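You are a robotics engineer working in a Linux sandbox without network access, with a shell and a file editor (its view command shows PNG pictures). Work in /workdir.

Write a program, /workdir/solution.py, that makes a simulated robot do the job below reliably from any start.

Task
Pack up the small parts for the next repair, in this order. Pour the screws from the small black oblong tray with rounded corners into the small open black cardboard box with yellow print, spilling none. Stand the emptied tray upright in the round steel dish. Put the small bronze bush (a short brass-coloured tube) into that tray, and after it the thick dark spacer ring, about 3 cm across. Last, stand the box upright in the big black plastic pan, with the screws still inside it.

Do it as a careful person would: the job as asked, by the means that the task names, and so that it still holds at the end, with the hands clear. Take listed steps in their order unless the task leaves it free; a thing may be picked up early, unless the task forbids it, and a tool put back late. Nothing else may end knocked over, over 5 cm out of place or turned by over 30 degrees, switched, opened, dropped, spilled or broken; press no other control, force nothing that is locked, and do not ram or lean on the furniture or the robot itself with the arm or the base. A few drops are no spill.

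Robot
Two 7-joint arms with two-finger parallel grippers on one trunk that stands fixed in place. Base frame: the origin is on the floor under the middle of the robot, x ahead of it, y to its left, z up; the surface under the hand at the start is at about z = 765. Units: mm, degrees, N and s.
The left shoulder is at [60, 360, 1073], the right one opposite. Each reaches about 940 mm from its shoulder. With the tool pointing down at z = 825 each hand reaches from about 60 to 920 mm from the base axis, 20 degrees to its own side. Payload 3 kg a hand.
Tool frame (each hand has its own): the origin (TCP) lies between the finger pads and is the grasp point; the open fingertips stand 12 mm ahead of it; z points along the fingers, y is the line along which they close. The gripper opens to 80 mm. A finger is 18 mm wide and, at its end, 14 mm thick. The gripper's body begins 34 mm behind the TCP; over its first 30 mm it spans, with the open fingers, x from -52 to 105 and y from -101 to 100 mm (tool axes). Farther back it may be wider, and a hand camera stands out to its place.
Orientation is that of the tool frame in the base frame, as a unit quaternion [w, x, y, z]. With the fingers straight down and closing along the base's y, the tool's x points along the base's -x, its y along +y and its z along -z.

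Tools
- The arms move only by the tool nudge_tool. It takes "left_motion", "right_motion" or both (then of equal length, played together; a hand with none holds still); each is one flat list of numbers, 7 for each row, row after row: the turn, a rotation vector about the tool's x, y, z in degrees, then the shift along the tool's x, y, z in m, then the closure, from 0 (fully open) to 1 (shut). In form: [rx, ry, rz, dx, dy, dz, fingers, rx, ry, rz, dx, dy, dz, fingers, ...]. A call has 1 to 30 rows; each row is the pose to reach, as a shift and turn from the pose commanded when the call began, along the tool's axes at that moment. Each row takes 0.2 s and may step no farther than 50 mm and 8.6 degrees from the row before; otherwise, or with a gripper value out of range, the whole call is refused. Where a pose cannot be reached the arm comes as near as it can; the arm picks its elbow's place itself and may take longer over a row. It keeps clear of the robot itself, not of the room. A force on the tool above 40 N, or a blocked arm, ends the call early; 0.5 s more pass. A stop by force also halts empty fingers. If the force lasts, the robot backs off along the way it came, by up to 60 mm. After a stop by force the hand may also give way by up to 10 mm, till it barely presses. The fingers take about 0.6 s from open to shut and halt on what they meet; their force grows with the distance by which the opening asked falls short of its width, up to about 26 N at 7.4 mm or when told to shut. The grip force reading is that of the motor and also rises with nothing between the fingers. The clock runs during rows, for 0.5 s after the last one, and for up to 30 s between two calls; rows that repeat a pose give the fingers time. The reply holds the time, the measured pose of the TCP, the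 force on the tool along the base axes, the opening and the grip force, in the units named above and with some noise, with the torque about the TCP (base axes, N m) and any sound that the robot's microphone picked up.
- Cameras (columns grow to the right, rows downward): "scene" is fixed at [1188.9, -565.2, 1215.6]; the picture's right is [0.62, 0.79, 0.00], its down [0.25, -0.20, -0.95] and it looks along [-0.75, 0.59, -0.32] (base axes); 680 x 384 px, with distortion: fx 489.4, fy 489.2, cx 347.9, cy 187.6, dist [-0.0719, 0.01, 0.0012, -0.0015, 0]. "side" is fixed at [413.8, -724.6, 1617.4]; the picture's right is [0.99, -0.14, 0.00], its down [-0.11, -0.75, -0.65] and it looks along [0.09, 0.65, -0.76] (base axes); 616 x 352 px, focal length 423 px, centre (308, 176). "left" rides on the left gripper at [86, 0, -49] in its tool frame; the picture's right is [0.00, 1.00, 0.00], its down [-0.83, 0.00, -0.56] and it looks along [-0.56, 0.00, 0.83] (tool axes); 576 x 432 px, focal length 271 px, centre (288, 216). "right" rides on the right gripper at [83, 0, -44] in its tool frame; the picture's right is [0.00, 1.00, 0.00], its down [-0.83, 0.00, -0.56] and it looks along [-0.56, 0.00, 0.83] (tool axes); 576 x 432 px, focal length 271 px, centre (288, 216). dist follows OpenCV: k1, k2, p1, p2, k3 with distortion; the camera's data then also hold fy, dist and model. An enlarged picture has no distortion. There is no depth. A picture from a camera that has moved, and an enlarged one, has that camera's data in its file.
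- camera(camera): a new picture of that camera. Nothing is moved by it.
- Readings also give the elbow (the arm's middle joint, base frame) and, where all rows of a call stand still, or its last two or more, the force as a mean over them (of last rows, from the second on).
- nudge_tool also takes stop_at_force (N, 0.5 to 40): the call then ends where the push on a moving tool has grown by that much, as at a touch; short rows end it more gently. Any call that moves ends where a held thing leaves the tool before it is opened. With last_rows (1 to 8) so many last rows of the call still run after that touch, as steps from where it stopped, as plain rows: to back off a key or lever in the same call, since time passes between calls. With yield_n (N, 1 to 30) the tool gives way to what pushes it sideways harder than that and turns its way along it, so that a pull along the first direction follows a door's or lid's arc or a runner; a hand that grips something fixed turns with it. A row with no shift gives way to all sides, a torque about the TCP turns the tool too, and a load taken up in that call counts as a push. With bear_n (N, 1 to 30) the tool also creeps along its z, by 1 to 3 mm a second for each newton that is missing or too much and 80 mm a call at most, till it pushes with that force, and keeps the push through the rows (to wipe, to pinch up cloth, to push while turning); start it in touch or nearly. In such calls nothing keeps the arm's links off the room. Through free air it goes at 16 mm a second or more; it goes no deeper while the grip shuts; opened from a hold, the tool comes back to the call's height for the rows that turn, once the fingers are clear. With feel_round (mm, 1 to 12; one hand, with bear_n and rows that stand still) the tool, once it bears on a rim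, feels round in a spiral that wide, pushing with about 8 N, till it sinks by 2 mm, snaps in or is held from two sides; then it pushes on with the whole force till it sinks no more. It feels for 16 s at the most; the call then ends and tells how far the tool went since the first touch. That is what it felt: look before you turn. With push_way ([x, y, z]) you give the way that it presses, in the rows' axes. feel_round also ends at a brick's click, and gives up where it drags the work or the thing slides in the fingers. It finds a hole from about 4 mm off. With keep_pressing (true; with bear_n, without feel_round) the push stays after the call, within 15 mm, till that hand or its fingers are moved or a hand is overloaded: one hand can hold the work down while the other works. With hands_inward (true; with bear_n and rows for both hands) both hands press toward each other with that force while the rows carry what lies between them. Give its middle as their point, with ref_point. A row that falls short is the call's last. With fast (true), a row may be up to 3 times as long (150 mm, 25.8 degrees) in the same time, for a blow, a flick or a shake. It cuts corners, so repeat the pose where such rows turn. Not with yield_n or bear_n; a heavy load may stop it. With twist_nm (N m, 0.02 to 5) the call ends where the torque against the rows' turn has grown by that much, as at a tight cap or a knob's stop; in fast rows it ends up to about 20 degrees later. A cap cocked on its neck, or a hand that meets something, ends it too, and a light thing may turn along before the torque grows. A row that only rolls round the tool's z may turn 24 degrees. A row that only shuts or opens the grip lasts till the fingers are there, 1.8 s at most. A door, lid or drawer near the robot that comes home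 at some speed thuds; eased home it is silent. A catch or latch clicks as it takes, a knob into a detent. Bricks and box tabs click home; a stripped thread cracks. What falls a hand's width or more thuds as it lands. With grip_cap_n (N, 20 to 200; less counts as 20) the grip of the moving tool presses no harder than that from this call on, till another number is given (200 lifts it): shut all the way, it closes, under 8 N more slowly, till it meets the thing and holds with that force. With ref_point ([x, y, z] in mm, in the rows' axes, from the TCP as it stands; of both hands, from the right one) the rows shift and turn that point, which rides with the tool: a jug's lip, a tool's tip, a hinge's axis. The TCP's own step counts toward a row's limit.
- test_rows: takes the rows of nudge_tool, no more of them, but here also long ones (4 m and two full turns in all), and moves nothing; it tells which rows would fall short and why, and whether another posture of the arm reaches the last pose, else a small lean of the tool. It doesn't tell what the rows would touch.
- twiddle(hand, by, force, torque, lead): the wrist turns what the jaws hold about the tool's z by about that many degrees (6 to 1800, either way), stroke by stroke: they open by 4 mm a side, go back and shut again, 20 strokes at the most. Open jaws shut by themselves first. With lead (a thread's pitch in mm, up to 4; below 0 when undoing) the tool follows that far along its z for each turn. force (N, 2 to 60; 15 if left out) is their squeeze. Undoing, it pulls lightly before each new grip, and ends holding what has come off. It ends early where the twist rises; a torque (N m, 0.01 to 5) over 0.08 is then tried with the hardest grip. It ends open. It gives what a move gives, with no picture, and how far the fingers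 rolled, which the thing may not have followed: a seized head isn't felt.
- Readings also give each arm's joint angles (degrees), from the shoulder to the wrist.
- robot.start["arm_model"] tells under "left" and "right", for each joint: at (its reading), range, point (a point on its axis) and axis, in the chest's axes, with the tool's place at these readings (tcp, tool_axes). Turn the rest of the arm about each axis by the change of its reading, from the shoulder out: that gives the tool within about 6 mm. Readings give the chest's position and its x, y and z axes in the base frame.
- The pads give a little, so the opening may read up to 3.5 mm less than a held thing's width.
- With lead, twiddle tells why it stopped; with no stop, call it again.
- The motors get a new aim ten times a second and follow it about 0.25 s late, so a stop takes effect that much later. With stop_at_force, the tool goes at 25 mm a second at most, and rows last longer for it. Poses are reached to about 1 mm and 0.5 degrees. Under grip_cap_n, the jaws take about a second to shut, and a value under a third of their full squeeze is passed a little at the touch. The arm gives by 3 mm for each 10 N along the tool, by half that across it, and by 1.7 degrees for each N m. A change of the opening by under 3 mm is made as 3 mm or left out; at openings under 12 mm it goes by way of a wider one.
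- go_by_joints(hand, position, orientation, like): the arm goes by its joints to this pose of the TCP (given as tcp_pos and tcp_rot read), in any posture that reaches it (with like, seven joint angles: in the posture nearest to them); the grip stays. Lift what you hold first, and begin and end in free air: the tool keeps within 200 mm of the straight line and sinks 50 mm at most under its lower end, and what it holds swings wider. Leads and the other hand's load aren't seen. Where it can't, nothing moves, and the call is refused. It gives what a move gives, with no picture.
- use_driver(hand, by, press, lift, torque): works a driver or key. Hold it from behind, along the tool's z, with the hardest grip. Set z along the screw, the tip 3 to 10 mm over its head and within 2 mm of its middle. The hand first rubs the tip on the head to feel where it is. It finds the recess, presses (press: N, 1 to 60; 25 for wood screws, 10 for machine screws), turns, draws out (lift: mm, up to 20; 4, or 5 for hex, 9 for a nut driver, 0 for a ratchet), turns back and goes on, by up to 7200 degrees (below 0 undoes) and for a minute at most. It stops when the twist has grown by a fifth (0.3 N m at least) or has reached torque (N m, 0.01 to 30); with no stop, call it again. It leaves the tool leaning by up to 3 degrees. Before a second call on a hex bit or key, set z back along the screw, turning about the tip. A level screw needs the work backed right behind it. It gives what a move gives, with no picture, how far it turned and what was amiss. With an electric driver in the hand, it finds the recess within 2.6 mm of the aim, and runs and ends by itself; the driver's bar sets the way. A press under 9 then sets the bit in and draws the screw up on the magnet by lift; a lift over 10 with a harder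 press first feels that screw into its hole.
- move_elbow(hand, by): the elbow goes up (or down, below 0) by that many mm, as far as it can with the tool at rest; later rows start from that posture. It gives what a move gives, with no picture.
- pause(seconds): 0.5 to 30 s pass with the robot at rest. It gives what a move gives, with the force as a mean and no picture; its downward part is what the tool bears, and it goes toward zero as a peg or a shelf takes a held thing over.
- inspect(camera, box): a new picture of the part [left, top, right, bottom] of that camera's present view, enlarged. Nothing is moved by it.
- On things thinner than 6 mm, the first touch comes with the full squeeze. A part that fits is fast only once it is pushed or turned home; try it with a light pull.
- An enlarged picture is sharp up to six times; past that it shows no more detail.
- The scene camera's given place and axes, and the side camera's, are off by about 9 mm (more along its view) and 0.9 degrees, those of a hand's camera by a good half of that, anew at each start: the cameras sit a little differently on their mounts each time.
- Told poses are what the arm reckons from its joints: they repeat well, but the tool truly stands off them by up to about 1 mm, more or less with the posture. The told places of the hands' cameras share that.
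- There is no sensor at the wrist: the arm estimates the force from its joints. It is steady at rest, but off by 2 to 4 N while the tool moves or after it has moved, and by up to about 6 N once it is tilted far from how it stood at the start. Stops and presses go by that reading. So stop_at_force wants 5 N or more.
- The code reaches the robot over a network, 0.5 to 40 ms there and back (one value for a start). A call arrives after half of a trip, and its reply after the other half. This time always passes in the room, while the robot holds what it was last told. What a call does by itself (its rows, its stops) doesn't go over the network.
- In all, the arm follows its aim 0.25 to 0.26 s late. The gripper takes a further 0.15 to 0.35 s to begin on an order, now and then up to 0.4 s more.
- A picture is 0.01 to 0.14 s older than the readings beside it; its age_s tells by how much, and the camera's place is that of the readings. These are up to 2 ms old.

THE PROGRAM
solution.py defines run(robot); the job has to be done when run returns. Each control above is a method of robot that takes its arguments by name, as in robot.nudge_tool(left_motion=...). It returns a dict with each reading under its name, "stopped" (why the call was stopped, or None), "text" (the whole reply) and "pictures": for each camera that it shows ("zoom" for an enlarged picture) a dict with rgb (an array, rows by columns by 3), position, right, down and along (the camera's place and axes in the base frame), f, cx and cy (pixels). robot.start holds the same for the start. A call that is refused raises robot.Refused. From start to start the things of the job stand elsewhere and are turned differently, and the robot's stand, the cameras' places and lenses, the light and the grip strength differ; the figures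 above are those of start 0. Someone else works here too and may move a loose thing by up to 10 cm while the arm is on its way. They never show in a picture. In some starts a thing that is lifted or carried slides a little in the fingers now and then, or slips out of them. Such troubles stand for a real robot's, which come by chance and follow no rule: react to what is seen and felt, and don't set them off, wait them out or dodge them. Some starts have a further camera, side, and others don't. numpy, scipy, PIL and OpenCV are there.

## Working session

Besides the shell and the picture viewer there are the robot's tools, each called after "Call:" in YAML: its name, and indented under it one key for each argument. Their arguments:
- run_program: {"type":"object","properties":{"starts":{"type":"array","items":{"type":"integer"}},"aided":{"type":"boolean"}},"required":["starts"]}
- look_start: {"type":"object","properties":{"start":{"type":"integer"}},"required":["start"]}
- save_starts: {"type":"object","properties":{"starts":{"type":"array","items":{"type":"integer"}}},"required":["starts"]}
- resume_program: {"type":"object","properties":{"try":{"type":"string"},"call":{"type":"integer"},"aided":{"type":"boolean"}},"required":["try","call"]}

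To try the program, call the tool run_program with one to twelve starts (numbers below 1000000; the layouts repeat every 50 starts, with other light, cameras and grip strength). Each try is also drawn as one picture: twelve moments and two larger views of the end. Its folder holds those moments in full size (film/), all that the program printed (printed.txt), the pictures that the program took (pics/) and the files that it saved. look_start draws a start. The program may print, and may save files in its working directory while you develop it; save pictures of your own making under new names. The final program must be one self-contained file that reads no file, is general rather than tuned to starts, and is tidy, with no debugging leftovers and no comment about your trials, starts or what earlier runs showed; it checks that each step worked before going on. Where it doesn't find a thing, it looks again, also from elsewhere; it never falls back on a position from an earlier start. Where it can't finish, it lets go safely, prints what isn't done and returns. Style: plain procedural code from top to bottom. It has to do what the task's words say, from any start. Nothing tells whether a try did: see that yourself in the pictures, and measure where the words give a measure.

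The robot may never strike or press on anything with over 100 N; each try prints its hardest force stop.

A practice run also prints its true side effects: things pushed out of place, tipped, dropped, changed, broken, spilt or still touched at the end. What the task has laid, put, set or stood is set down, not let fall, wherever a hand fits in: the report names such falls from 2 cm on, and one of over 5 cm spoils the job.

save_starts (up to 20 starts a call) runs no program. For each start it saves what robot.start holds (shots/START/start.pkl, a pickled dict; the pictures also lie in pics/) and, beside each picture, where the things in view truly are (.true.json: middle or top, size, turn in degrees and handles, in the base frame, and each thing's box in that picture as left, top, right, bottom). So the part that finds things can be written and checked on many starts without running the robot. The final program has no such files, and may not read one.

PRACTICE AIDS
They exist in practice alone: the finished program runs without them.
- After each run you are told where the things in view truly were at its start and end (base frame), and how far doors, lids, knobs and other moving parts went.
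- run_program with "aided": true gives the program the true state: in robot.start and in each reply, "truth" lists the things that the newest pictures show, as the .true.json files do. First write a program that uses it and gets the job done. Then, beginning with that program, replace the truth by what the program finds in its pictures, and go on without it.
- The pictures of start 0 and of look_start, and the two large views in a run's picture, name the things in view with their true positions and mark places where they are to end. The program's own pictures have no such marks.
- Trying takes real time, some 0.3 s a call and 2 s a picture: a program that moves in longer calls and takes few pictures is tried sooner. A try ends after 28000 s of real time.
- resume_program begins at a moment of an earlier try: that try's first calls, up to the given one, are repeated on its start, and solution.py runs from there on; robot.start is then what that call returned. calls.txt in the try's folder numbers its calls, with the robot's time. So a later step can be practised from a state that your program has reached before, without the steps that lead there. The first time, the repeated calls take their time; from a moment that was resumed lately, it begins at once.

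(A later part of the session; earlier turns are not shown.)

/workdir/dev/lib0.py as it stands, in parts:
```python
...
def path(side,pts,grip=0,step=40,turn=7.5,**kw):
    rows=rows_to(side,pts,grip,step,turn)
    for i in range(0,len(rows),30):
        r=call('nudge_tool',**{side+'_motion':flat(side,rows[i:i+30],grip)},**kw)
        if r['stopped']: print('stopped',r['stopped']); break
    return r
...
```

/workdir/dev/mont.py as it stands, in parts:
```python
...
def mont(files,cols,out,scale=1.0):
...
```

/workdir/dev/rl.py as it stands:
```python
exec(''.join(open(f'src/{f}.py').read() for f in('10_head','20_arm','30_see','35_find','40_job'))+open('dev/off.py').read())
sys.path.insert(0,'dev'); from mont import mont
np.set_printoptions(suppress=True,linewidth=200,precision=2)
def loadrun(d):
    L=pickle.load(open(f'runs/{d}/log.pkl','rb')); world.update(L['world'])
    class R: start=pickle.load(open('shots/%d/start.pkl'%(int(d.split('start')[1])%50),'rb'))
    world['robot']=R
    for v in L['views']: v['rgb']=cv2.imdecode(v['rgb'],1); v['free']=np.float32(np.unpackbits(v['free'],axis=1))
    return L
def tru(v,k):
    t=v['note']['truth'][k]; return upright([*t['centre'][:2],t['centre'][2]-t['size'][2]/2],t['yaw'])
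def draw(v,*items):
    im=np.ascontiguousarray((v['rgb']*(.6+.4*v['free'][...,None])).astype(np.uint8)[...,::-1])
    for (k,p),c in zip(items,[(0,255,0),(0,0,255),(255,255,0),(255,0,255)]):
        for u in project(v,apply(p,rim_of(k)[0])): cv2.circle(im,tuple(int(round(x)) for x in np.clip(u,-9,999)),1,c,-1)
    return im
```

```bash
cd /workdir && sed -n 420,900p solution.py
```

```text
def snap(side, margin=3):
    return view_of(call('camera', camera=side)['pictures'][side], side, margin)


def grid(low, high, cell, z):
    x, y = np.meshgrid(np.arange(low[0], high[0], cell), np.arange(low[1], high[1], cell))
    return np.dstack([x, y, np.full_like(x, z, float)])


def laid_on(view, cells):
    """The picture's log colours at a level grid of points, and where it shows them."""
    pixels = project(view, cells)
    cell = cells[0, 1, 0] - cells[0, 0, 0]
    blur = .4 * cell * view['f'] / abs(view['told'][2, 3] - cells[0, 0, 2])
    smooth = cv2.GaussianBlur(np.float32(view['rgb']), (0, 0), max(blur, .4))
    return np.log(sample(smooth, pixels) + 15), shrink(sample(view['free'], pixels) > .99, 5)


def shrink(mask, size):
    return cv2.erode(np.float32(mask), np.ones((size, size)))


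def edges(image):
    """The strength of the edges in a colour image and the direction across them, doubled."""
    down, right = np.gradient(image, axis=(0, 1))
    tensor = ((right + 1j * down) ** 2).sum(axis=2)
    return np.sqrt(np.abs(tensor)), np.angle(tensor)


# ---------------------------------------------------------------- calibration and the room

def tracks(views):
    """Marks on the bench seen in three views or more, as rays in each camera's axes."""
    cells = grid((200, -500), (1050, 600), 1.4, MAT)
    maps = []
    for view in views:
        image, seen = laid_on(view, cells)
        grey = cv2.GaussianBlur(image.mean(axis=2), (0, 0), .8)
        grey = 128 + 200 * seen * (grey - cv2.GaussianBlur(grey, (0, 0), 8))
        maps.append((np.uint8(np.clip(grey, 0, 255)), np.uint8(shrink(seen, 13))))
    found = [np.zeros((0, len(views), 3))]
    for image, seen in maps:
        marks = cv2.goodFeaturesToTrack(image, 150, .02, 12, mask=seen)
        if marks is None:
            continue
        rays = np.zeros((len(marks), len(views), 3))
        for index, (other, other_seen) in enumerate(maps):
            moved, ok, _ = cv2.calcOpticalFlowPyrLK(image, other, marks, None, winSize=(15, 15), maxLevel=2)
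            ok = ok & sample(other_seen, moved) & (norm(moved - marks, axis=2) < 25)
            for k in np.flatnonzero(ok):
                patches = [cv2.getRectSubPix(source, (15, 15), at[k, 0].tolist())
                           for source, at in ((image, marks), (other, moved))]
                if cv2.matchTemplate(*patches, cv2.TM_CCOEFF_NORMED)[0, 0] > .85:
                    ray = apply(inv(camera_pose(views[index])), cells[0, 0] + np.r_[1.4 * moved[k, 0], 0])
                    rays[k, index] = ray / norm(ray)
        found.append(rays[(rays[..., 2] > 0).sum(axis=1) >= 3])
    return np.concatenate(found)


def calibrate(views):
    """Find how the hand cameras sit on their mounts, so that the rays to each mark meet."""
    def triangulate(shifts):
        world['mount'] = {side: frame(shift[:3], shift[3:]) for side, shift in zip(MIRROR, shifts.reshape(2, 6))}
        poses = np.array([camera_pose(view) for view in views])
        ways, origins = np.einsum('vab,kvb->kva', poses[:, :3, :3], rays), poses[:, :3, 3]
        across = (np.eye(3) - ways[..., None] * ways[..., None, :]) * (rays[..., 2] > 0)[..., None, None]
        marks = np.linalg.solve(across.sum(axis=1), np.einsum('kvab,vb->ka', across, origins)[..., None])[..., 0]
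        offsets = marks[:, None] - origins
        return marks, 400 * np.einsum('kvab,kvb->kva', across, offsets / norm(offsets, axis=2, keepdims=True))

    def residuals(shifts):
        marks, misses = triangulate(shifts)
        return np.r_[misses[rays[..., 2] > 0].ravel(), .4 * (marks[on_mat, 2] - MAT), .5 * shifts / usual]

    rays = tracks(views)
    usual, shifts, on_mat = np.tile([5, 5, 5, .5, .5, .5], 2), np.zeros(12), np.zeros(len(rays), bool)
    for tolerance in (3, 1.2, 1.2, 1.2):
        if len(rays) < 20:
            raise Trouble('there are too few marks on the bench to calibrate the cameras')
        shifts = least_squares(residuals, shifts, loss='soft_l1', f_scale=.3, x_scale=usual, max_nfev=8).x
        marks, misses = triangulate(shifts)
        good = norm(misses, axis=2).max(axis=1) < tolerance
        rays, heights = rays[good], marks[good, 2]
        level = np.abs(heights[:, None] - heights) < 1
        on_mat = level[np.argmax(level.sum(axis=1) * (np.abs(heights - MAT) < 6))]


def map_clutter(views):
    """Note what is not bare table, and the table's colour in each camera."""
    cells = grid(*BENCH, 4, TABLE)
    laid = [laid_on(view, cells) for view in views]
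    busy = sum(seen * (edges(image)[0] > .12) for image, seen in laid) >= .6 * sum(seen for _, seen in laid)
    world['clutter'] = cells[cv2.medianBlur(np.uint8(busy), 3) > 0]
    for side in MIRROR:
        bare = np.concatenate([image[seen * shrink(~busy, 21) > 0]
                               for view, (image, seen) in zip(views, laid) if view['side'] == side])
        world['wood'][side] = np.median(bare[bare[:, 0] <= np.percentile(bare[:, 0], 60)], axis=0)
    return busy


def map_tall_things(views, busy):
    """Note the tops of tall things, by the height at which neighbouring views agree."""
    def pattern(view):
        image, seen = laid_on(view, cells)
        grey = image.mean(axis=2)
        grey -= cv2.GaussianBlur(grey, (0, 0), 3)
        return grey * seen / np.sqrt(cv2.blur(grey * grey, (7, 7)) + .005), seen

    pairs = [pair for pair in zip(views, views[1:]) if apart(pair[0]['told'], pair[1]['told']) < 80]
    levels, agreement = np.arange(MAT, MAT + 160, 10), []
    for level in levels:
        cells = grid(*BENCH, 4, level)
        total, count = sum(np.multiply(pattern(one), pattern(other)) for one, other in pairs)
        agreement.append(cv2.blur(total, (9, 9)) / np.maximum(cv2.blur(count, (9, 9)), 1))
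    agreement = np.array(agreement)
    sure = agreement.max(axis=0) > np.maximum(.2, agreement[:2].max(axis=0) + .1)
    top = cv2.medianBlur(np.float32(np.where(sure, levels[agreement.argmax(axis=0)], MAT)), 5)
    tall = cv2.morphologyEx(np.uint8((top > MAT + 50) & busy), cv2.MORPH_CLOSE, np.ones((3, 3)))
    tall = cv2.morphologyEx(tall, cv2.MORPH_OPEN, cv2.getStructuringElement(cv2.MORPH_ELLIPSE, (13, 13)))
    cells[..., 2] = cv2.dilate(top * tall, cv2.getStructuringElement(cv2.MORPH_ELLIPSE, (9, 9))) + 5
    world['relief'] = cells[::3, ::3][cells[::3, ::3, 2] > MAT]


# ---------------------------------------------------------------- finding things

def rim_of(name, count=50):
    """Points on the edges of a thing's rim and their normals, in the thing's own frame."""
    length, width, corner, height, breadth = RIMS[name]
    points, normals = outline(length, width, corner, 1.8 * (length + width) / count)
    if breadth:
        points, normals = np.r_[points, points - breadth * normals], np.r_[normals, normals]
    return points + height * UP, normals


def peaks(score, cells, radius, count):
    found = []
    for _ in range(count):
        row, column = np.unravel_index(score.argmax(), score.shape)
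        found.append((float(score[row, column]), row, column))
        score = np.where(norm(cells - cells[row, column], axis=2) < radius, -1, score)
    return found


def search_rim(name, views, low, high, foot):
    """The level poses between low and high at which the views' edges best follow the thing's rim."""
    length, width, _, height, _ = RIMS[name]
    cell = float(np.clip(width / 30, 1.2, 3))
    border = int(np.hypot(length, width) / 2 / cell) + 2
    cells = grid(np.subtract(low, border * cell), np.add(high, border * cell), cell, foot + height)
    total, count = np.zeros((12, *cells.shape[:2]), np.float32), np.float32(0)
    for view in views:
        image, seen = laid_on(view, cells)
        if seen.any():
            strength, across = edges(cv2.GaussianBlur(image, (0, 0), .7))
            strength, count = seen * strength / (strength + .1), count + seen
            for way in range(12):
                total[way] += strength * (np.cos(across / 2 - np.float32(way * np.pi / 12)) ** 8 - .25)
    total /= count + .3
    shown = np.float32(np.broadcast_to(count > 0, cells.shape[:2]))
    points, normals = rim_of(name)
    cells = cells[border:-border, border:-border] - height * UP
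    rows, columns = cells.shape[:2]
    best, best_yaw = np.full((rows, columns), -1, np.float32), np.zeros((rows, columns))
    for yaw in range(0, 180, 4) if length > width else [0]:
        ways = np.rint((np.degrees(np.arctan2(normals[:, 1], normals[:, 0])) + yaw) / 15).astype(int) % 12
        offsets = np.rint(points @ rot(yaw * UP).T / cell).astype(int) + border
        score = sum(total[way, y:y + rows, x:x + columns] for way, (x, y, _) in zip(ways, offsets))
        score /= .3 * len(points) + .7 * sum(shown[y:y + rows, x:x + columns] for x, y, _ in offsets)
        best_yaw[score > best], best = yaw, np.maximum(best, score)
    return [(score, upright(cells[row, column], best_yaw[row, column]))
            for score, row, column in peaks(best, cells, width / 3, 6)]


def search_brass(views, low, high, foot):
    """The places between low and high with a brass-coloured spot of the bush's size."""
    cells = grid(np.subtract(low, 25), np.add(high, 25), 1, foot + 9)
    radius = norm(grid((-24, -24), (25, 25), 1, 0), axis=2)
    core, surround = np.clip(1 - (radius / 13) ** 4, 0, 1), (radius > 16) & (radius < 24)
    total = count = np.zeros(cells.shape[:2], np.float32)
    for view in views:
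        image, seen = laid_on(view, cells)
        image -= world['wood'][view['side']]
        brass = np.clip((image @ np.float32([.3, .7, -1]) - .08) / .2, 0, 1)
        brass *= np.clip((image @ np.float32([1, -1, 0]) + .25) / .1, 0, 1)
        total, count = total + seen * brass, count + seen
    score = cv2.filter2D(total / (count + .2), -1, core / core.sum() - 2 * surround / surround.sum())
    cells = cells[25:-25, 25:-25] - 9 * UP
    return [(score / 2, frame(cells[row, column])) for score, row, column in peaks(score[25:-25, 25:-25], cells, 15, 6)]


def fit_rim(name, views, pose, spread, pivot=None):
    """Shift and turn the pose about the pivot, within the spread, till the rim lies on edges."""
    points, normals = rim_of(name, 70)
    pivot = raised(pose, RIMS[name][3]) if pivot is None else pivot
    points, tangents = (apply(inv(pivot) @ pose, line) for line in (points, points + np.cross(UP, normals)))
    spread, random = np.array(spread, float), np.random.default_rng(0)
    mean, sigma, score = np.zeros(6), spread, 0
    for blur in (1.6, .9, .5):
        maps = []
        for view in views:
            pixels = max(.7, blur * view['f'] / apart(camera_pose(view), pivot))
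            strength, across = edges(np.log(cv2.GaussianBlur(np.float32(view['rgb']), (0, 0), pixels) + 15))
            crest = strength / (cv2.dilate(strength, np.ones((2 * int(2 * pixels) + 1,) * 2)) + 1e-6)
            strength = crest * strength / (strength + .07 / pixels)
            maps.append(np.dstack([strength, np.cos(across), np.sin(across), view['free']]))
        for _ in range(5):
            tries = mean + sigma * random.standard_normal((300, 6))
            tries[0] = mean
            moved = points @ Rotation.from_rotvec(tries[:, 3:], degrees=True).as_matrix().transpose(0, 2, 1)
            moved, here = apply(pivot, moved + tries[:, None, :3]), pivot @ frame(mean[:3], mean[3:])
            total, count = np.zeros(len(tries)), .1 * len(points)
            for view, edge_map in zip(views, maps):
                along = (project(view, apply(here, tangents)) - project(view, moved[0])) @ [1, 1j]
                strength, cos, sin, free = np.moveaxis(sample(edge_map, project(view, moved)), 2, 0)
                match = (1 - cos * np.cos(2 * np.angle(along)) - sin * np.sin(2 * np.angle(along))) / 2
                total, count = total + (free * strength * (match ** 4 - .25)).sum(axis=1), count + free[0].sum()
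            scores = total / count - .004 * ((tries / (spread + 1e-6)) ** 2).sum(axis=1)
            elite = tries[np.argsort(-scores)[:20]]
            mean, sigma, score = elite.mean(axis=0), 1.2 * elite.std(axis=0) + .03 * spread, scores.max()
    return score, pivot @ frame(mean[:3], mean[3:]) @ inv(pivot) @ pose


def visible(name, views, pose):
    """The part of the thing's rim that the views show."""
    rim = apply(pose, rim_of(name)[0])[None]
    return np.any([sample(view['free'], project(view, rim)) > .99 for view in views], axis=0).mean()


def tones(name, views, pose):
    """How light the inside and the rim are against the surroundings, and how warm and green the rim is."""
    length, width, corner, height, breadth = RIMS[name]
    points, normals = outline(length, width, corner, (length + width) / 28)
    zones = np.array([points / 2, points - normals * (breadth / 2 or 5), points + normals * (6 + length / 20)])
    found = []
    for view in views:
        pixels = project(view, apply(pose, zones + height * UP))
        seen = sample(view['free'], pixels) > .99
        if seen.mean(axis=1).min() > .2:
            colours = np.log(sample(view['rgb'], pixels) + 15.0) - world['wood'][view['side']]
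            inside, rim = (np.median(colours[zone, seen[zone]], axis=0) for zone in (0, 1))
            outside = np.percentile(colours[2, seen[2]].mean(axis=1), 75)
            found.append([inside.mean() - outside, rim.mean() - outside, rim @ (1, 0, -1), rim @ (-.5, 1, -.5)])
    return np.median(found, axis=0) if found else np.full(4, np.nan)


def covers(name, pose, margin=0):
    """Whether the pose lies within the outline of the named thing, widened by the margin."""
    length, width, corner = RIMS[name][:3]
    offset = np.abs((inv(world['things'][name]) @ pose)[:2, 3]) - (length / 2 - corner, width / 2 - corner)
    return bool(norm(np.maximum(offset, 0)) < corner + margin)


def looks_like(name, views, pose):
    """Whether the tones suit the thing; inside a container only the hues tell."""
    found, (least, most) = tones(name, views, pose), TONES[name]
    inside = any(covers(other, pose) for other in FLOORS if other != name and other in world['things'])
    return not ((found < least) | (found > most))[2 * inside:].any()


def recognise(name, views, low, high, feet, guess=None):
    """The thing's pose between low and high, standing at one of the heights feet; None if in doubt.

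    One view fixes only the place and the turn; several give the height and a clear tilt too.
    A thing that is not where it is guessed to be has to show more clearly.
    """
    oblong, loose = RIMS[name][0] > RIMS[name][1], len(views) > 1 and len(feet) > 1
    found = sorted((entry for foot in feet for entry in search_rim(name, views, low, high, foot)),
                   key=lambda entry: -entry[0])
    starts = list(islice(((score, pose) for score, pose in found if score > .14 and looks_like(name, views, pose)), 3))
    best, result = 0, None
    for rough, start in starts + [(0, guess)] * (guess is not None):
        score, pose = fit_rim(name, views, start, (2, 2, 4 * loose, 0, 0, 2 * oblong))
        if loose:
            _, tilted = fit_rim(name, views, start, (4, 4, 6, 15, 15, 4 * oblong))
            tilted_score, tilted = fit_rim(name, views, tilted, (2, 2, 4, 5, 5, 2 * oblong))
            if tilted_score > score + .1 and tilt_of(tilted) > 8:
                score, pose = tilted_score, tilted
        score, shown = max(score, (score + rough) / 2), visible(name, views, pose)
        if guess is not None and apart(pose, guess) < 8:
            sure = score > .2
        elif looks_like(name, views, pose):
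            sure = score > (.26 if oblong else .2) + 1.5 * max(0, .55 - shown)
        else:
            continue
        if score * np.sqrt(shown) > best:
            best, result = score * np.sqrt(shown), pose if sure else None
    return result


def at_home(name):
    """Whether the thing, as last seen, stands in the container that it is to end in."""
    things, home = world['things'], HOMES.get(name)
    if name not in things or home not in things or (world['held'] and world['held']['name'] == name):
        return False
    within = inv(things[home]) @ things[name]
    return bool(np.all(np.abs(within[:2, 3]) < LEEWAY[home]) and abs(within[2, 3] - FLOORS[home]) < 7
                and tilt_of(within) < 8)


def remember(name, pose):
    """Keep the thing's pose, turned as much like its last one as its shape allows; its load goes along."""
    things = world['things']
    if name in things:
        turn = wrap(yaw_of(things[name]) - yaw_of(pose))
        pose = pose @ frame(turn=UP * (turn if RIMS[name][0] == RIMS[name][1] else 180 * round(turn / 180)))
        for load in [load for load, home in HOMES.items() if home == name and at_home(load)]:
            remember(load, pose @ inv(things[name]) @ things[load])
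    things[name] = pose
    return pose


def camera_at(place, heading, lean):
    """The tool's pose that puts its camera at the place."""
    return upright(place, heading) @ downward(lean) @ frame(-CAMERA_ON_TOOL)


def look_over_bench(shift=0):
    views = []
    for side in free_hands():
        make_way(side)
        for x, y, height, heading, lean in LOOKOUTS:
            place = (x + shift, (y - shift) * MIRROR[side], TABLE + height - shift)
            try:
                fly(side, camera_at(place, heading * MIRROR[side], lean))
            except Trouble:
                continue
            views.append(snap(side, 9))
    return views


def look_round(spot):
    """Up to three views of the spot from different directions."""
    views = []
    for side in sorted(free_hands(), key=lambda side: abs(norm((spot - shoulder(side))[:2]) - 550)):
        x, y, _ = spot - shoulder(side)
        for swing, lean in ((0, -15), (75, -12), (-75, -12), (40, 0), (-40, 0), (0, 15), (35, 20), (-35, 20)):
            heading = np.degrees(np.arctan2(y, x)) + swing
            sight = (upright(spot, heading) @ downward(lean + 34))[:3, 2]
            pose = camera_at(spot - 290 * sight, heading, lean)
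            pose = at_height(pose, max(pose[2, 3], FLYING))
            if len(views) < 3 and posture(side, pose) is not None:
                try:
                    make_way(side)
                    fly(side, pose)
                except Trouble:
                    continue
                views.append(snap(side))
    return views


def survey():
    """Calibrate the hand cameras, map the bench and find the six things."""
    views = look_over_bench()
    calibrate(views)
    map_tall_things(views, map_clutter(views))
    for name in RIMS:
        pose = recognise(name, views, *BENCH, [MAT if name == 'tray' else TABLE])
        if pose is not None:
            remember(name, pose)
    for name in RIMS:
        if name not in world['things']:
            find(name)
    world['first'] = dict(world['things'])


def find(name, spot=None):
    """Look for a thing afresh: round the spot where it was last, then over the whole bench."""
    feet = [TABLE + height for height in (0, 8, 16, 28, 42, 54)] if name in GRIPS else [TABLE]
    pose = None
    if spot is not None:
        spot = np.r_[spot[:2], TABLE + 15]
        views, low, high = look_round(spot), spot[:2] - 130, spot[:2] + 130
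        pose = recognise(name, views, low, high, feet)
        if pose is None and name in PARTS and 'tray' in world['things']:
            pose = seen_in_tray(name, views)
        if pose is None and name == 'bush':
            pose = fallen_bush(views, low, high, feet[:3])
    if pose is None:
        views = look_over_bench(35)
        pose = recognise(name, views, *BENCH, [MAT if name == 'tray' else TABLE])
        if pose is None and name == 'bush':
            pose = fallen_bush(views, *BENCH, [TABLE])
    if pose is None:
        raise Trouble(f'the {name} is nowhere to be seen')
    pose = remember(name, at_height(pose, max(pose[2, 3], TABLE)))
    if at_home(name):
        pose = remember(name, at_height(pose, world['things'][HOMES[name]][2, 3] + FLOORS[HOMES[name]]))
    return pose


def fallen_bush(views, low, high, feet):
    """The bush by its colour alone, however it lies; the box's print and the tools have that colour too."""
    tools = other_clutter(*RIMS) if world['first'] else np.zeros((0, 3))
    found = [(score, pose) for foot in feet for score, pose in search_brass(views, low, high, foot)
             if score > .12 and not ('box' in world['things'] and covers('box', pose, 25))
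             and (norm((tools - pose[:3, 3])[:, :2], axis=1) < 15).sum() < 8]
    return max(found, key=lambda entry: entry[0], default=(0, None))[1]


def other_clutter(*names):
    """The clutter on the bench without the named things as they stood at first."""
    clutter = world['clutter']
    for name in names:
        clutter = clutter[norm(clutter - world['first'][name][:3, 3], axis=1) > np.hypot(*RIMS[name][:2]) / 2 + 25]
    return clutter


def seen_in_tray(name, views):
    """The pose of the bush or the ring on the tray's floor, or None."""
    tray = world['things']['tray']
    low, high, floor = tray[:2, 3] - 42, tray[:2, 3] + 42, [tray[2, 3] + FLOORS['tray']]
    pose = recognise(name, views, low, high, floor)
    if pose is None and name == 'bush':
        pose = fallen_bush(views, low, high, floor)
    return pose if pose is not None and covers('tray', pose, -8) else None


def look(side):
    """A view from the hand as it stands, which also shows how the tray sits in its fingers."""
    view, held = snap(side), world['held']
    if held and held['side'] == side:
        name, pose = held['name'], tcp(side) @ inv(held['grasp'])
        if name == 'tray':
            for spread in ((9, .7, 7, 1, 15, 1), (2.5, .7, 2.5, 1, 6, 1)):
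                score, pose = fit_rim(name, [view], pose, spread, tcp(side))
            held['awry'] = score < .18
            if held['awry']:
                raise Trouble('the tray is not in the fingers as it should be')
            held['grasp'] = inv(pose) @ tcp(side)
        length, width, corner, height, _ = RIMS[name]
        rim, normals = outline(length + 5, width + 5, corner, 8)
        foot = rim + 8 * normals * (name == 'box') - 8 * UP * (name != 'tray')
        hide(view, apply(pose, np.r_[rim + height * UP, foot]))
    return view


def locate(name, view):
    """Bring the thing's pose up to date from a view; tell how far it was off, or None if it is not seen."""
    before = world['things'][name]
    if at_home(name):
        locate(HOMES[name], view)
    guess = world['things'][name]
    low, high = guess[:2, 3] - 125, guess[:2, 3] + 125
    if at_home(name) and HOMES[name] == 'tray':
        pose = seen_in_tray(name, [view])
    else:
        pose = recognise(name, [view], low, high, [guess[2, 3]], guess)
        if pose is None and name == 'bush':
            pose = fallen_bush([view], low, high, [guess[2, 3]])
    if pose is None:
        return None
    corners = rim_of(name)[0]
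    return norm(apply(remember(name, pose), corners) - apply(before, corners), axis=1).mean()


def miss(name, spot=None):
    """Note that the thing has to be looked for, round the spot or where it was last."""
    world['lost'][name] = world['things'][name][:3, 3] if spot is None else spot


def screws_left(view):
    """Whether something sharp-cornered lies toward the far end of the held tray."""
    tray = tcp(world['held']['side']) @ inv(world['held']['grasp'])
    grey = np.log(cv2.GaussianBlur(np.float32(view['rgb']).mean(axis=2), (0, 0), 1) + 25)
    cells = grid((-15, -15), (38, 16), 1, 6)
    floor = norm(np.maximum(np.abs(cells[..., :2]) - (28, 5), 0), axis=2) < 10
    return sample(cv2.cornerMinEigenVal(grey, 7), project(view, apply(tray, cells)))[floor].max() > .02


# ---------------------------------------------------------------- picking and putting

def grasps(name):
    """The ways to take a thing: a cost, the thing's pose turned to suit and the tool's pose on it.

    A small part that stands close to a wall may also be taken off its middle.
    """
    thing, others = world['things'][name], rims(name)
    if name == 'tray':
        turns, tools = (0, 180), [frame((-32.5, 21.5 * wall, 28), 180 * UP) @ downward(-37) for wall in (1, -1)]
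```

```bash
cd /workdir && sed -n 900,1343p solution.py
```

```text
        turns, tools = (0, 180), [frame((-32.5, 21.5 * wall, 28), 180 * UP) @ downward(-37) for wall in (1, -1)]
    else:
        turns, height = ((0, 180), 41) if name == 'box' else (range(0, 360, 20), 16.5)
        tools = [frame(height * UP) @ downward(-lean) for lean in (25, 12, 0)]
    cramped = name in PARTS and gaps(thing[None, :3, 3], others)[0] < 35
    half = GRIPS[name][0] / 2
    fingers = [(0, sign * (half + out), z) for sign in (1, -1) for out, z in ((7, 3), (15, -20))]
    for turn, (rank, tool), aside in product(turns, enumerate(tools), (0, 5, -5) if cramped else [0]):
        pose, grasp = thing @ frame(turn=turn * UP), frame((aside, 0, 0)) @ tool
        tight = max(0, 22 - gaps(apply(pose @ grasp, fingers), others).min())
        yield 8 * rank + 4 * tight + abs(aside), pose, grasp


def hover(pose):
    return raised(pose, 62)


def plan_carry(side, angles, goals, *handled):
    """The cost of the cheapest way to a goal, that way and the goal: a cost, the poses from there on and a label."""
    start, best = linkage(side, angles)[2], (np.inf, None, None)
    for goal in goals:
        extra, poses, _ = goal
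        for way in routes(start, poses[0], CARRYING) if extra < best[0] else ():
            cost, there = rehearse(side, angles, way, *handled)
            if extra + cost < best[0]:
                cost += extra + rehearse(side, there, poses[1:], *handled)[0]
                best = min(best, (cost, way, goal), key=lambda entry: entry[0])
    return best


def plan_onward(goals_for):
    """The cheapest way on with the held thing that the robot confirms, and its goal's label; None if there is none."""
    held = world['held']
    while True:
        _, way, goal = plan_carry(held['side'], reading(held['side'], 'joint angles'), goals_for(held), held['name'])
        if way is None:
            return None
        if in_reach(held['side'], way + goal[1][1:]):
            return way, goal[2]
        shun(held['side'], way[-1], 100)


def plan_pick(name, goals_for=None):
    """The cheapest hand and grasp, counting the way on to the goals that goals_for gives for them."""
    options = []
    for extra, pose, grasp in grasps(name):
        for side in MIRROR:
            angles = posture(side, at_height(pose @ grasp, FLYING))
            if angles is not None:
                cost, angles = rehearse(side, angles, [pose @ grasp, hover(pose @ grasp)], name)
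                options.append({'cost': cost + extra, 'side': side, 'pose': pose, 'grasp': grasp, 'angles': angles})
    best = {'cost': np.inf}
    for option in sorted(options, key=lambda option: option['cost']):
        if option['cost'] < best['cost']:
            if goals_for:
                option['cost'] += plan_carry(option['side'], option['angles'], goals_for(option), name)[0]
            best = min(best, option, key=lambda option: option['cost'])
    return best


def pick(name, plan):
    if plan['cost'] == np.inf:
        miss(name)
        raise Trouble(f'there is no way to take the {name}')
    side, grasp, (opening, width) = plan['side'], plan['grasp'], GRIPS[name]
    world['things'][name] = plan['pose']
    make_way(side)
    set_fingers(side, opening)
    for _ in range(4):
        fly(side, hover(world['things'][name] @ grasp))
        off = confirm(side, name)
        if off > 25:
            raise Trouble(f'the {name} has been moved')
        if off < 6:
            break
    goal = world['things'][name] @ grasp
    move(side, [hover(goal), raised(goal, 36)], 15)
    if (locate(name, look(side)) or 0) > 6:
        raise Trouble(f'the {name} has been moved')
    goal = world['things'][name] @ grasp
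    move(side, [raised(goal, 32)])
    short = feel(side, goal)
    if short > {'bush': 9, 'ring': 4}.get(name, 2.5) or abs(set_fingers(side, 0) - width) > 1.5 + width / 8:
        set_fingers(side, opening)
        for hand in MIRROR:
            shun(hand, goal, 25)
        miss(name)
        raise Trouble(f'the fingers did not close on the {name}')
    world['held'] = {'side': side, 'name': name, 'grasp': raised(grasp, short), 'awry': False}
    move(side, [raised(goal, short + 12)], 6)
    move(side, [hover(goal)], 15)


def carry(target, goals_for):
    """Carry the held thing over the target, wherever that is by then; give the chosen goal's label."""
    side, settled = world['held']['side'], target is None
    for _ in range(5):
        plan = plan_onward(goals_for)
        if plan is None:
            raise Trouble(f"there is no way to carry the {world['held']['name']} on")
        way, label = plan
        move(side, way, 25, 6)
        check_load()
        off = 0 if settled else locate(target, look(side))
        if off is None:
            settled = look_past_load(target) < 6
        elif off < 10:
            return label
    raise Trouble(f'the {target} does not stay in place')


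def look_past_load(target):
    """Step aside with the held thing till the target shows, or look with the free hand; tell how far it was off."""
    side, name, before = world['held']['side'], world['held']['name'], world['things'][target]
    start, outward = tcp(side), np.copysign(1, inv(world['held']['grasp'])[1, 3])
    for ahead, aside, height in SIDESTEPS:
        pose = frame(rot(yaw_of(start) * UP) @ (ahead, aside * outward, height)) @ start
        if rehearse(side, reading(side, 'joint angles'), [pose], name)[0] < np.inf:
            try_move(side, [pose], 25)
            check_load()
            off = locate(target, look(side))
            if off is not None:
                return off
    carry(None, out_of_the_way)
    off = apart(find(target, before[:3, 3]), before)
    make_way()
    return off


def out_of_the_way(hold):
    """Goals for holding a thing up on the hand's own side."""
    place = (380, 620 * MIRROR[hold['side']], TABLE + 320)
    return [(0, [upright(place, yaw) @ hold['grasp']], None) for yaw in range(0, 360, 30)]


def placing(target, places):
    """Goals for standing a thing at one of the places, each a cost and a pose in the target's frame."""
    def goals_for(hold):
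        base = world['things'][target] if target else np.eye(4)
        over = {'tray': 48, 'dish': 55, 'pan': 85, None: 40}[target]
        return [(cost, [raised(base @ place @ hold['grasp'], over), base @ place @ hold['grasp']], place)
                for cost, place in places]
    return goals_for


def put(target, places):
    """Stand the held thing at one of the places and let go; tell which hand it was."""
    held = world['held']
    side, name = held['side'], held['name']
    place = carry(target, placing(target, places))
    pose = world['things'][target] @ place if target else place
    for aside in (0, 3.5, -3.5):
        goal = pose @ frame((aside, 0, 0)) @ held['grasp']
        move(side, [at_height(goal, tcp(side)[2, 3]), raised(goal, 30)], 15)
        short = feel(side, raised(goal, -8)) - 8
        check_load()
        if -6.5 < short < (29 if name == 'box' else 12):
            break
        move(side, [raised(tcp(side), 12)], 6)
    else:
        shun(side, goal, 15)
        raise Trouble(f'the {name} did not come to stand where it should')
    set_fingers(side, float(reading(side, 'opening')) + {'tray': 10, 'box': 14}.get(name, 6))
    world['held'] = None
    remember(name, pose)
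    move(side, [raised(tcp(side), 26)], 8)
    move(side, [raised(tcp(side), 45)], 20)
    confirm(side, name)
    return side


def confirm(side, name):
    """Check in a picture that the thing is still near where it is thought to be; tell how far it is off."""
    off = locate(name, look(side))
    if off is None:
        shun(side, tcp(side), 15)
        miss(name)
        raise Trouble(f'the {name} is not where it should be')
    return off


def free_places(name, near):
    """Poses on the bare table with room for the thing and the fingers, those nearest to a point first."""
    clutter, spots = other_clutter(name), grid((240, -400), (600, 450), 20, TABLE).reshape(-1, 3)
    half, others = np.maximum(np.array(RIMS[name][:2]) / 2, 28), rims(name)
    for spot in sorted(spots, key=lambda spot: norm(spot - near)):
        close = clutter[norm(clutter - spot, axis=1) < 100]
        for yaw in range(0, 180, 20) if not any(covers(other, frame(spot)) for other in FLOORS) else ():
            pose = upright(spot, yaw)
            if all((np.abs(apply(inv(pose), points)[:, :2]) > half + margin).any(axis=1).all()
                   for points, margin in ((close, 17), (others, (25, 45)))):
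                yield pose


def handy_places(name):
    """Free places that both hands reach."""
    poses = islice(free_places(name, (410, 0, TABLE)), 0, 120, 7)
    return [(0, pose @ frame(turn=turn * UP)) for pose in poses for turn in (0, 180)]


def set_down():
    put(None, handy_places(world['held']['name']))


def set_aside(name):
    """Take the thing up and stand it on a free place."""
    pick(name, plan_pick(name, placing(None, handy_places(name))))
    set_down()


def bring_home(name, places):
    """Stand the thing in its container, by way of a stop on the table where no one grasp will do."""
    goals_for = placing(HOMES[name], places)
    if world['held'] and (world['held']['name'] != name or not plan_onward(goals_for)):
        set_down()
    if not world['held']:
        plan = plan_pick(name, goals_for)
        if plan['cost'] == np.inf:
            set_aside(name)
            plan = plan_pick(name, goals_for)
        pick(name, plan)
    return put(HOMES[name], places)


# ---------------------------------------------------------------- pouring

def pouring(box, turn, grasp, angles):
    """The tool's poses that tip the tray by these angles, its far lip over the middle of the box."""
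    poses = []
    for angle in angles:
        height = RIMS['box'][3] + 14 + np.interp(angle, (0, 30, 90), (35, 25, 0))
        lip = upright(box[:3, 3] + height * UP, yaw_of(box) + turn) @ frame((-6, 0, 0), (0, angle, 0))
        poses.append(lip @ frame((-45, 0, -22)) @ grasp)
    return poses


def pour_goals(hold, box=None):
    """Goals for pouring across the box, or nearly so."""
    box = world['things']['box'] if box is None else box
    return [(abs(skew) / 2, pouring(box, across + skew, hold['grasp'], np.linspace(0, TIPPED, 7)), across + skew)
            for skew in (0, -12, 12, -24, 24) for across in (90, 270)]


def box_places(hold, limit):
    """Free places of the box, near where it is, at which the pour would cost less than the limit."""
    side, places = hold['side'], []
    for box in free_places('box', world['things']['box'][:3, 3]):
        x, y, _ = box[:3, 3] - shoulder(side)
        for goal in pour_goals(hold, box)[:2]:
            swing = wrap(yaw_of(box) + goal[2] - np.degrees(np.arctan2(y, x))) * MIRROR[side]
            if 470 < np.hypot(x, y) < 640 and 55 < swing < 150:
                places.append((hold['cost'] + plan_carry(side, hold['angles'], [goal], 'tray', 'box')[0], box))
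        if sum(cost < limit for cost, _ in places) >= 12 or len(places) >= (60 if limit < np.inf else 300):
            break
    places.sort(key=lambda entry: entry[0])
    return [(cost, box @ frame(turn=turn * UP)) for cost, box in places[:4] if cost < limit for turn in (0, 180)]


def take_tray():
    """Take up the tray for the pour; where the box stands badly for it, stand the box elsewhere first."""
    plan, bare = plan_pick('tray', pour_goals), plan_pick('tray')
    if bare['cost'] + 55 < plan['cost']:
        places = box_places(bare, plan['cost'] - 30)
        shift = plan_pick('box', placing(None, places))
        if shift['cost'] < np.inf:
            pick('box', shift)
            put(None, places)
            plan = plan_pick('tray', pour_goals)
    pick('tray', plan)


def tip(turn, angle, pace):
    """Tip the held tray over the box from where it is to that angle; False if it does not get there."""
    side, grasp = world['held']['side'], world['held']['grasp']
    angles = np.linspace(tilt_of(tcp(side) @ inv(grasp)), angle, 7)[1:]
    there = try_move(side, pouring(world['things']['box'], turn, grasp, angles), 15, pace)
    check_load()
    return there


def pour():
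    if world['held'] and (world['held']['name'] != 'tray' or not plan_onward(pour_goals)):
        set_down()
    if not world['held']:
        take_tray()
    side, turn = world['held']['side'], carry('box', pour_goals)
    start = tcp(side)
    for most in (TIPPED, TIPPED + 12):
        tip(turn, 22, 3)
        off = locate('box', look(side))
        if off is None or off > 15:
            shun(side, start, 15)
            raise Trouble('the box is no longer under the tray')
        if tip(turn, 95, 3.5):
            tip(turn, most, 1.5)
        tip(turn, 35, 7)
        if not screws_left(look(side)):
            world['poured'] = True
            return
    shun(side, start)
    raise Trouble('there are screws left in the tray')


# ---------------------------------------------------------------- the other steps

def strays():
    """The parts that have fallen onto the dish's floor beside the tray."""
    things = world['things']
    return [name for name in PARTS if covers('dish', things[name], -12) and not covers('tray', things[name])
            and abs(things[name][2, 3] - things['dish'][2, 3] - FLOORS['dish']) < 8]


def clear_dish():
    """Take a fallen part out of the dish; the tray has to make room for that first."""
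    if world['held']:
        set_down()
    else:
        set_aside('tray' if at_home('tray') else strays()[0])


def stand_tray():
    bring_home('tray', [(0, upright(FLOORS['dish'] * UP, turn)) for turn in range(0, 360, 20)])


def put_bush():
    bring_home('bush', [(0, upright((15 * end, 0, FLOORS['tray']), turn)) for end in (1, -1) for turn in (90, 270)])


def along_tray(name):
    return (inv(world['things']['tray']) @ world['things'][name])[0, 3]


def shove_bush():
    """With shut fingers, slide the bush to the tray's end so that the ring has room."""
    tray, best = world['things']['tray'], (np.inf, None, None)
    for side, turn, lean in product(MIRROR, (90, 270), (25, 12)):
        tool = upright(21.5 * UP, turn) @ downward(-lean)
        angles = posture(side, at_height(tray @ tool, FLYING))
        if angles is not None:
            cost = rehearse(side, angles, [tray @ tool], 'bush', 'tray')[0] + apart(tcp(side), tray) / 50 - lean / 3
            best = min(best, (cost, side, tool), key=lambda entry: entry[0])
    _, side, tool = best
    if side is None:
        raise Trouble('there is no way to reach into the tray')
    make_way(side)
    set_fingers(side, 0)
    fly(side, raised(tray @ tool, 72))
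    confirm(side, 'bush')
    tray, along = world['things']['tray'], along_tray('bush')
    end = np.copysign(1, along)
    start, finish = (tray @ frame((x * end, 0, 0)) @ tool for x in (max(abs(along) - 32, -25), 12.5))
    move(side, [raised(start, 50), raised(start, 26)], 15)
    if feel(side, start) < 2.5:
        feel(side, finish)
    move(side, [frame(tray[:3, :3] @ (-5 * end, 0, 0)) @ tcp(side)], 5)
    move(side, [raised(tcp(side), 72)], 12)
    confirm(side, 'bush')
    if abs(along_tray('bush')) < 29:
        shun(side, tray @ tool, 15)
        raise Trouble("the bush is still in the ring's way")


def put_ring():
    if abs(along_tray('bush')) < 31:
        if world['held']:
            set_down()
        shove_bush()
    x = -np.copysign(9.5, along_tray('bush'))
    confirm(bring_home('ring', [(0, upright((x, 0, FLOORS['tray']), turn)) for turn in (90, 270)]), 'bush')


def stand_box():
    bring_home('box', [(abs(skew) / 3 + abs(x) / 2, upright((x, 0, FLOORS['pan']), turn + skew))
                       for x, skew in ((0, 0), (0, -15), (0, 15), (-22, 0), (22, 0)) for turn in (0, 180)])


def recover():
    """After a trouble: get clear of the things and look for whatever has gone astray."""
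    if world['held'] and not holding():
        miss(world['held']['name'], tcp(world['held']['side'])[:3, 3])
        world['held'] = None
    for side in MIRROR:
        if tcp(side)[2, 3] < CARRYING - 5:
            try_move(side, [at_height(tcp(side), CARRYING)], 15)
    for name, spot in list(world['lost'].items()):
        find(name, spot)
        del world['lost'][name]
    if world['held']:
        make_way()
        if world['held']['awry']:
            set_down()


def let_go():
    """Stand the held thing on a free place; failing that, lower it till it touches and open the fingers."""
    side, name = world['held']['side'], world['held']['name']
    try:
        set_down()
    except Trouble:
        if holding():
            feel(side, at_height(tcp(side), TABLE + 15))
            set_fingers(side, GRIPS[name][0])
            try_move(side, [raised(tcp(side), 70)], 10)


def not_done():
    """The steps that are still to do, in their order."""
    steps = [('find the things', survey, bool(world['first'])),
             ('pour the screws into the box', pour, world['poured']),
             ('take the fallen parts out of the dish', clear_dish, not world['poured'] or not strays()),
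             ('stand the tray in the dish', stand_tray, at_home('tray')),
             ('put the bush into the tray', put_bush, at_home('bush')),
             ('put the ring into the tray', put_ring, at_home('ring')),
             ('stand the box in the pan', stand_box, at_home('box'))]
    return [(task, step) for task, step, done in steps if not done]


def run(robot):
    world.update(robot=robot, readings=robot.start, things={}, first={}, lost={}, wood={}, held=None, poured=False,
                 closure={side: 0.0 for side in MIRROR}, failed={side: [] for side in MIRROR},
                 mount={side: np.eye(4) for side in MIRROR})
    in_a_row = 0
    for _ in range(30):
        try:
            if in_a_row:
                recover()
            if not not_done():
                break
            not_done()[0][1]()
            in_a_row = 0
        except Trouble as trouble:
            print(f'Trouble: {trouble}.')
            in_a_row += 1
            if in_a_row == 10:
                break
    try:
        if holding():
            let_go()
        world['held'] = None
        make_way()
    except Trouble as trouble:
        print(f'The hands are not clear: {trouble}.')
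    left = [task for task, _ in not_done()] + [f'find the {name} again' for name in world['lost']]
    print('Not done: ' + '; '.join(left) + '.' if left else 'The job is done.')
```

```bash
cd /workdir && cat dev/lastpics.py && python dev/lastpics.py 035
```

```text
import sys,glob,cv2,numpy as np
sys.path.insert(0,'dev'); from mont import mont
ims=[]
for d in sorted(glob.glob('runs/%s_start*'%sys.argv[1])):
    f=sorted(x for x in glob.glob(d+'/pics/*.png'))[-1]
    im=cv2.imread(f)[150:400,168:408].astype(np.float32)
    im=np.uint8(255*np.clip(im/160,0,1)**.6); im=cv2.resize(im,None,fx=1.4,fy=1.4,interpolation=cv2.INTER_CUBIC)
    cv2.putText(im,d.split('start')[1],(5,20),0,.7,(0,255,255),2); ims.append(im)
mont(ims,4,'/tmp/a.png')
```

View /tmp/a.png

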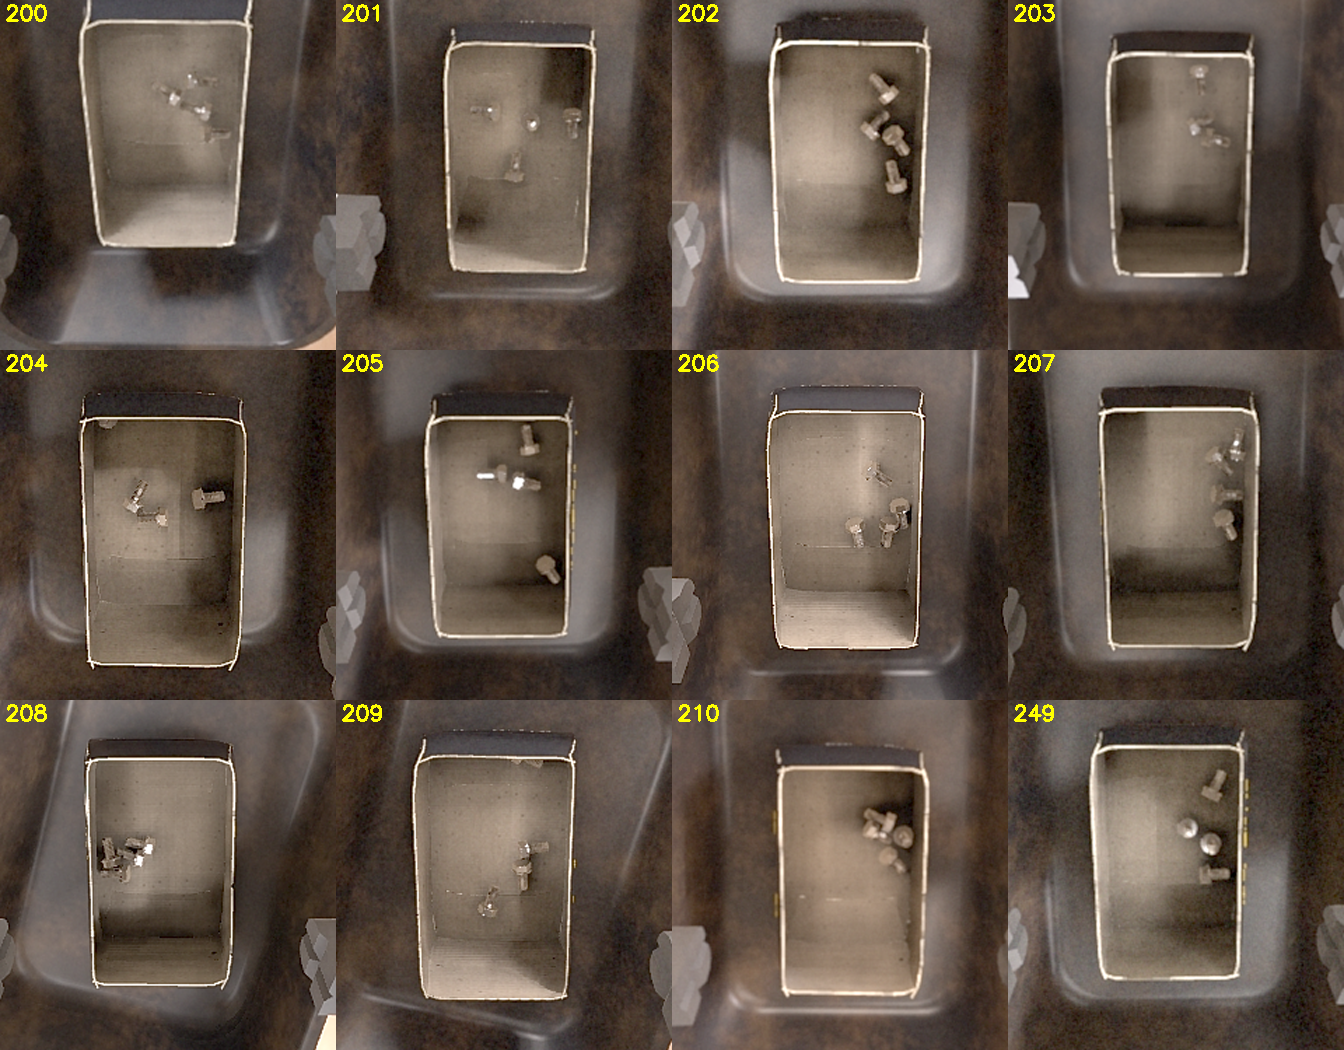

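```bash
cd /workdir && ls runs/035_start207/pics | tail -20; ls runs/035_start208/pics | tail -16; cat runs/035_start205/printed.txt; grep -n -i "slip\|left the\|thud\|stopp" runs/035_start205/calls.txt | head
```

```text
129_right.json
129_right.png
136_left.json
136_left.png
138_left.json
138_left.png
147_left.json
147_left.png
155_left.json
155_left.png
156_left.json
156_left.png
162_left.json
162_left.png
164_left.json
164_left.png
174_left.json
174_left.png
182_left.json
182_left.png
159_left.json
159_left.png
168_left.json
168_left.png
176_left.json
176_left.png
177_left.json
177_left.png
183_left.json
183_left.png
185_left.json
185_left.png
194_left.json
194_left.png
202_left.json
202_left.png
Trouble: the tray has slipped out of the fingers.
Trouble: the fingers did not close on the tray.
The job is done.
```

View /workdir/runs/035_start208/film.png

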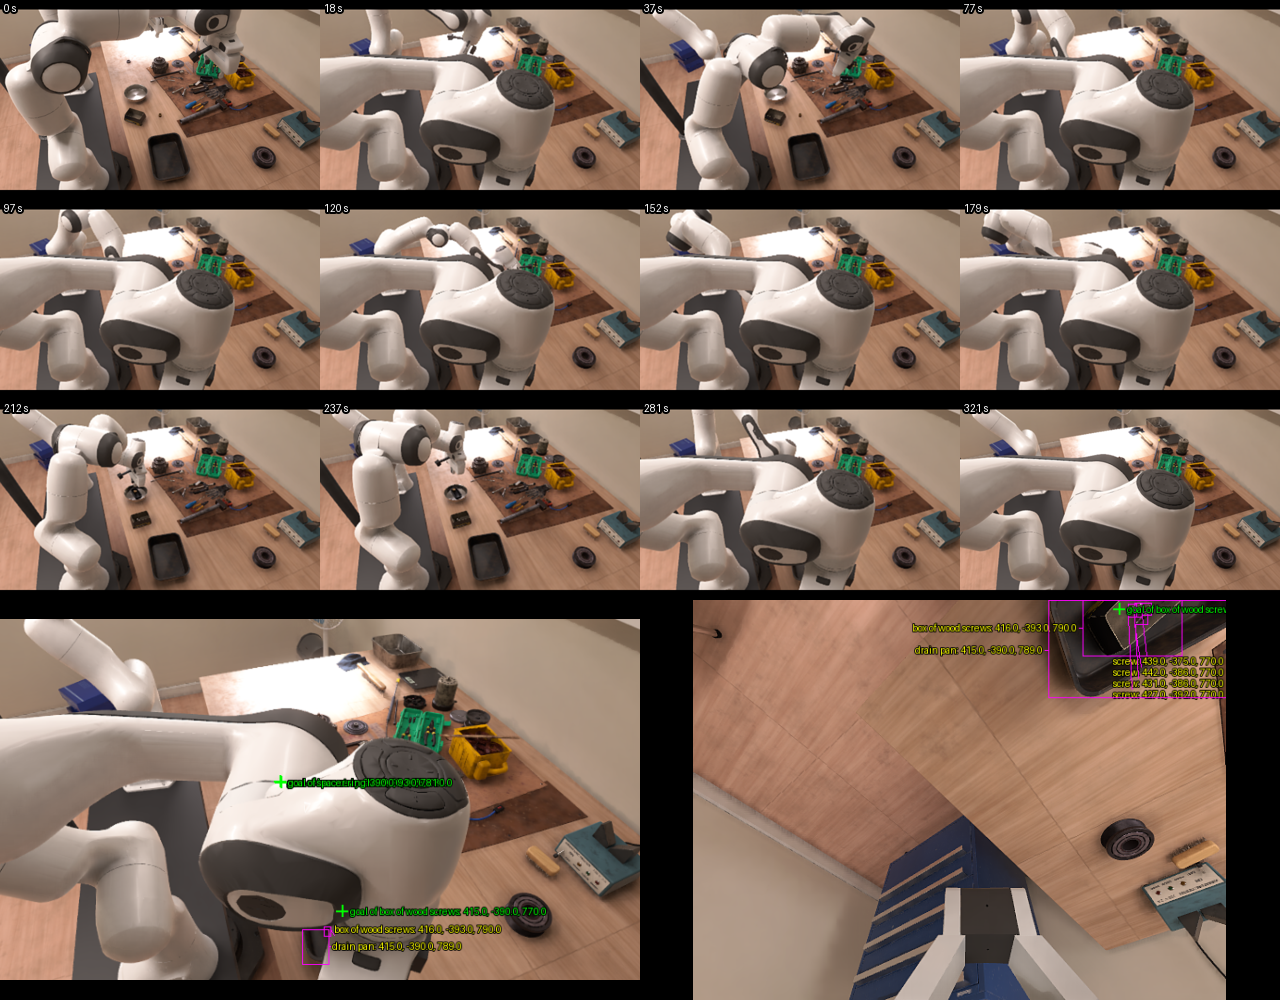

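```bash
cd /workdir && cat > dev/traypics.py <<'E'
import sys,glob,cv2,numpy as np
sys.path.insert(0,'dev'); from mont import mont
ims=[]
for d in sorted(glob.glob('runs/%s_start*'%sys.argv[1])):
    fs=sorted(glob.glob(d+'/pics/*.png'))
    num=lambda f:int(f.split('/')[-1].split('_')[0])
    pairs=[b for a,b in zip(fs,fs[1:]) if num(b)==num(a)+1]
    f=pairs[-1]
    im=cv2.imread(f)[150:400,168:408].astype(np.float32)
    im=np.uint8(255*np.clip(im/220,0,1)**.7); im=cv2.resize(im,None,fx=1.2,fy=1.2,interpolation=cv2.INTER_CUBIC)
    cv2.putText(im,d.split('start')[1],(5,20),0,.7,(0,255,255),2); ims.append(im)
mont(ims,4,'/tmp/b.png')
E
python dev/traypics.py 035; python dev/rl.py 2>&1 | head -5; sed -n 60,125p runs/035_start205/calls.txt | cut -c1-150
```

```text
60 103.4 s go_by_joints
61 105.8 s nudge_tool
62 111.5 s go_by_joints
63 112.7 s nudge_tool
64 112.8 s camera
65 114.7 s nudge_tool
66 114.8 s camera
67 116.2 s nudge_tool
68 119.1 s nudge_tool
69 120.7 s nudge_tool
70 121.8 s nudge_tool
71 123.1 s nudge_tool
72 124.6 s pause
73 125.7 s nudge_tool
74 126.9 s nudge_tool
75 133.1 s go_by_joints
76 133.1 s camera
77 136.0 s go_by_joints
78 136.0 s camera
79 138.5 s go_by_joints
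80 138.5 s camera
81 153.6 s nudge_tool
82 159.1 s go_by_joints
83 160.4 s nudge_tool
84 160.4 s camera
85 162.3 s nudge_tool
86 162.3 s camera
87 163.7 s nudge_tool
88 166.5 s nudge_tool
89 167.6 s nudge_tool
90 169.1 s nudge_tool
91 170.4 s nudge_tool
92 175.6 s go_by_joints
93 175.6 s camera
94 177.6 s go_by_joints
95 177.6 s camera
96 180.8 s go_by_joints
97 180.9 s camera
98 197.4 s nudge_tool
99 201.7 s go_by_joints
100 203.0 s nudge_tool
101 203.0 s camera
102 205.1 s nudge_tool
103 205.2 s camera
104 206.6 s nudge_tool
105 209.3 s nudge_tool
106 210.9 s nudge_tool
107 212.0 s nudge_tool
108 213.3 s nudge_tool
109 214.4 s test_rows
110 219.3 s nudge_tool
111 220.7 s nudge_tool
112 220.7 s camera
113 224.9 s nudge_tool
114 225.0 s camera
115 231.2 s nudge_tool
116 232.1 s nudge_tool
117 237.0 s nudge_tool
118 238.0 s nudge_tool
119 242.2 s nudge_tool
120 242.3 s camera
121 244.3 s test_rows
122 245.9 s test_rows
123 249.2 s nudge_tool
124 249.3 s camera
125 251.2 s nudge_tool
```

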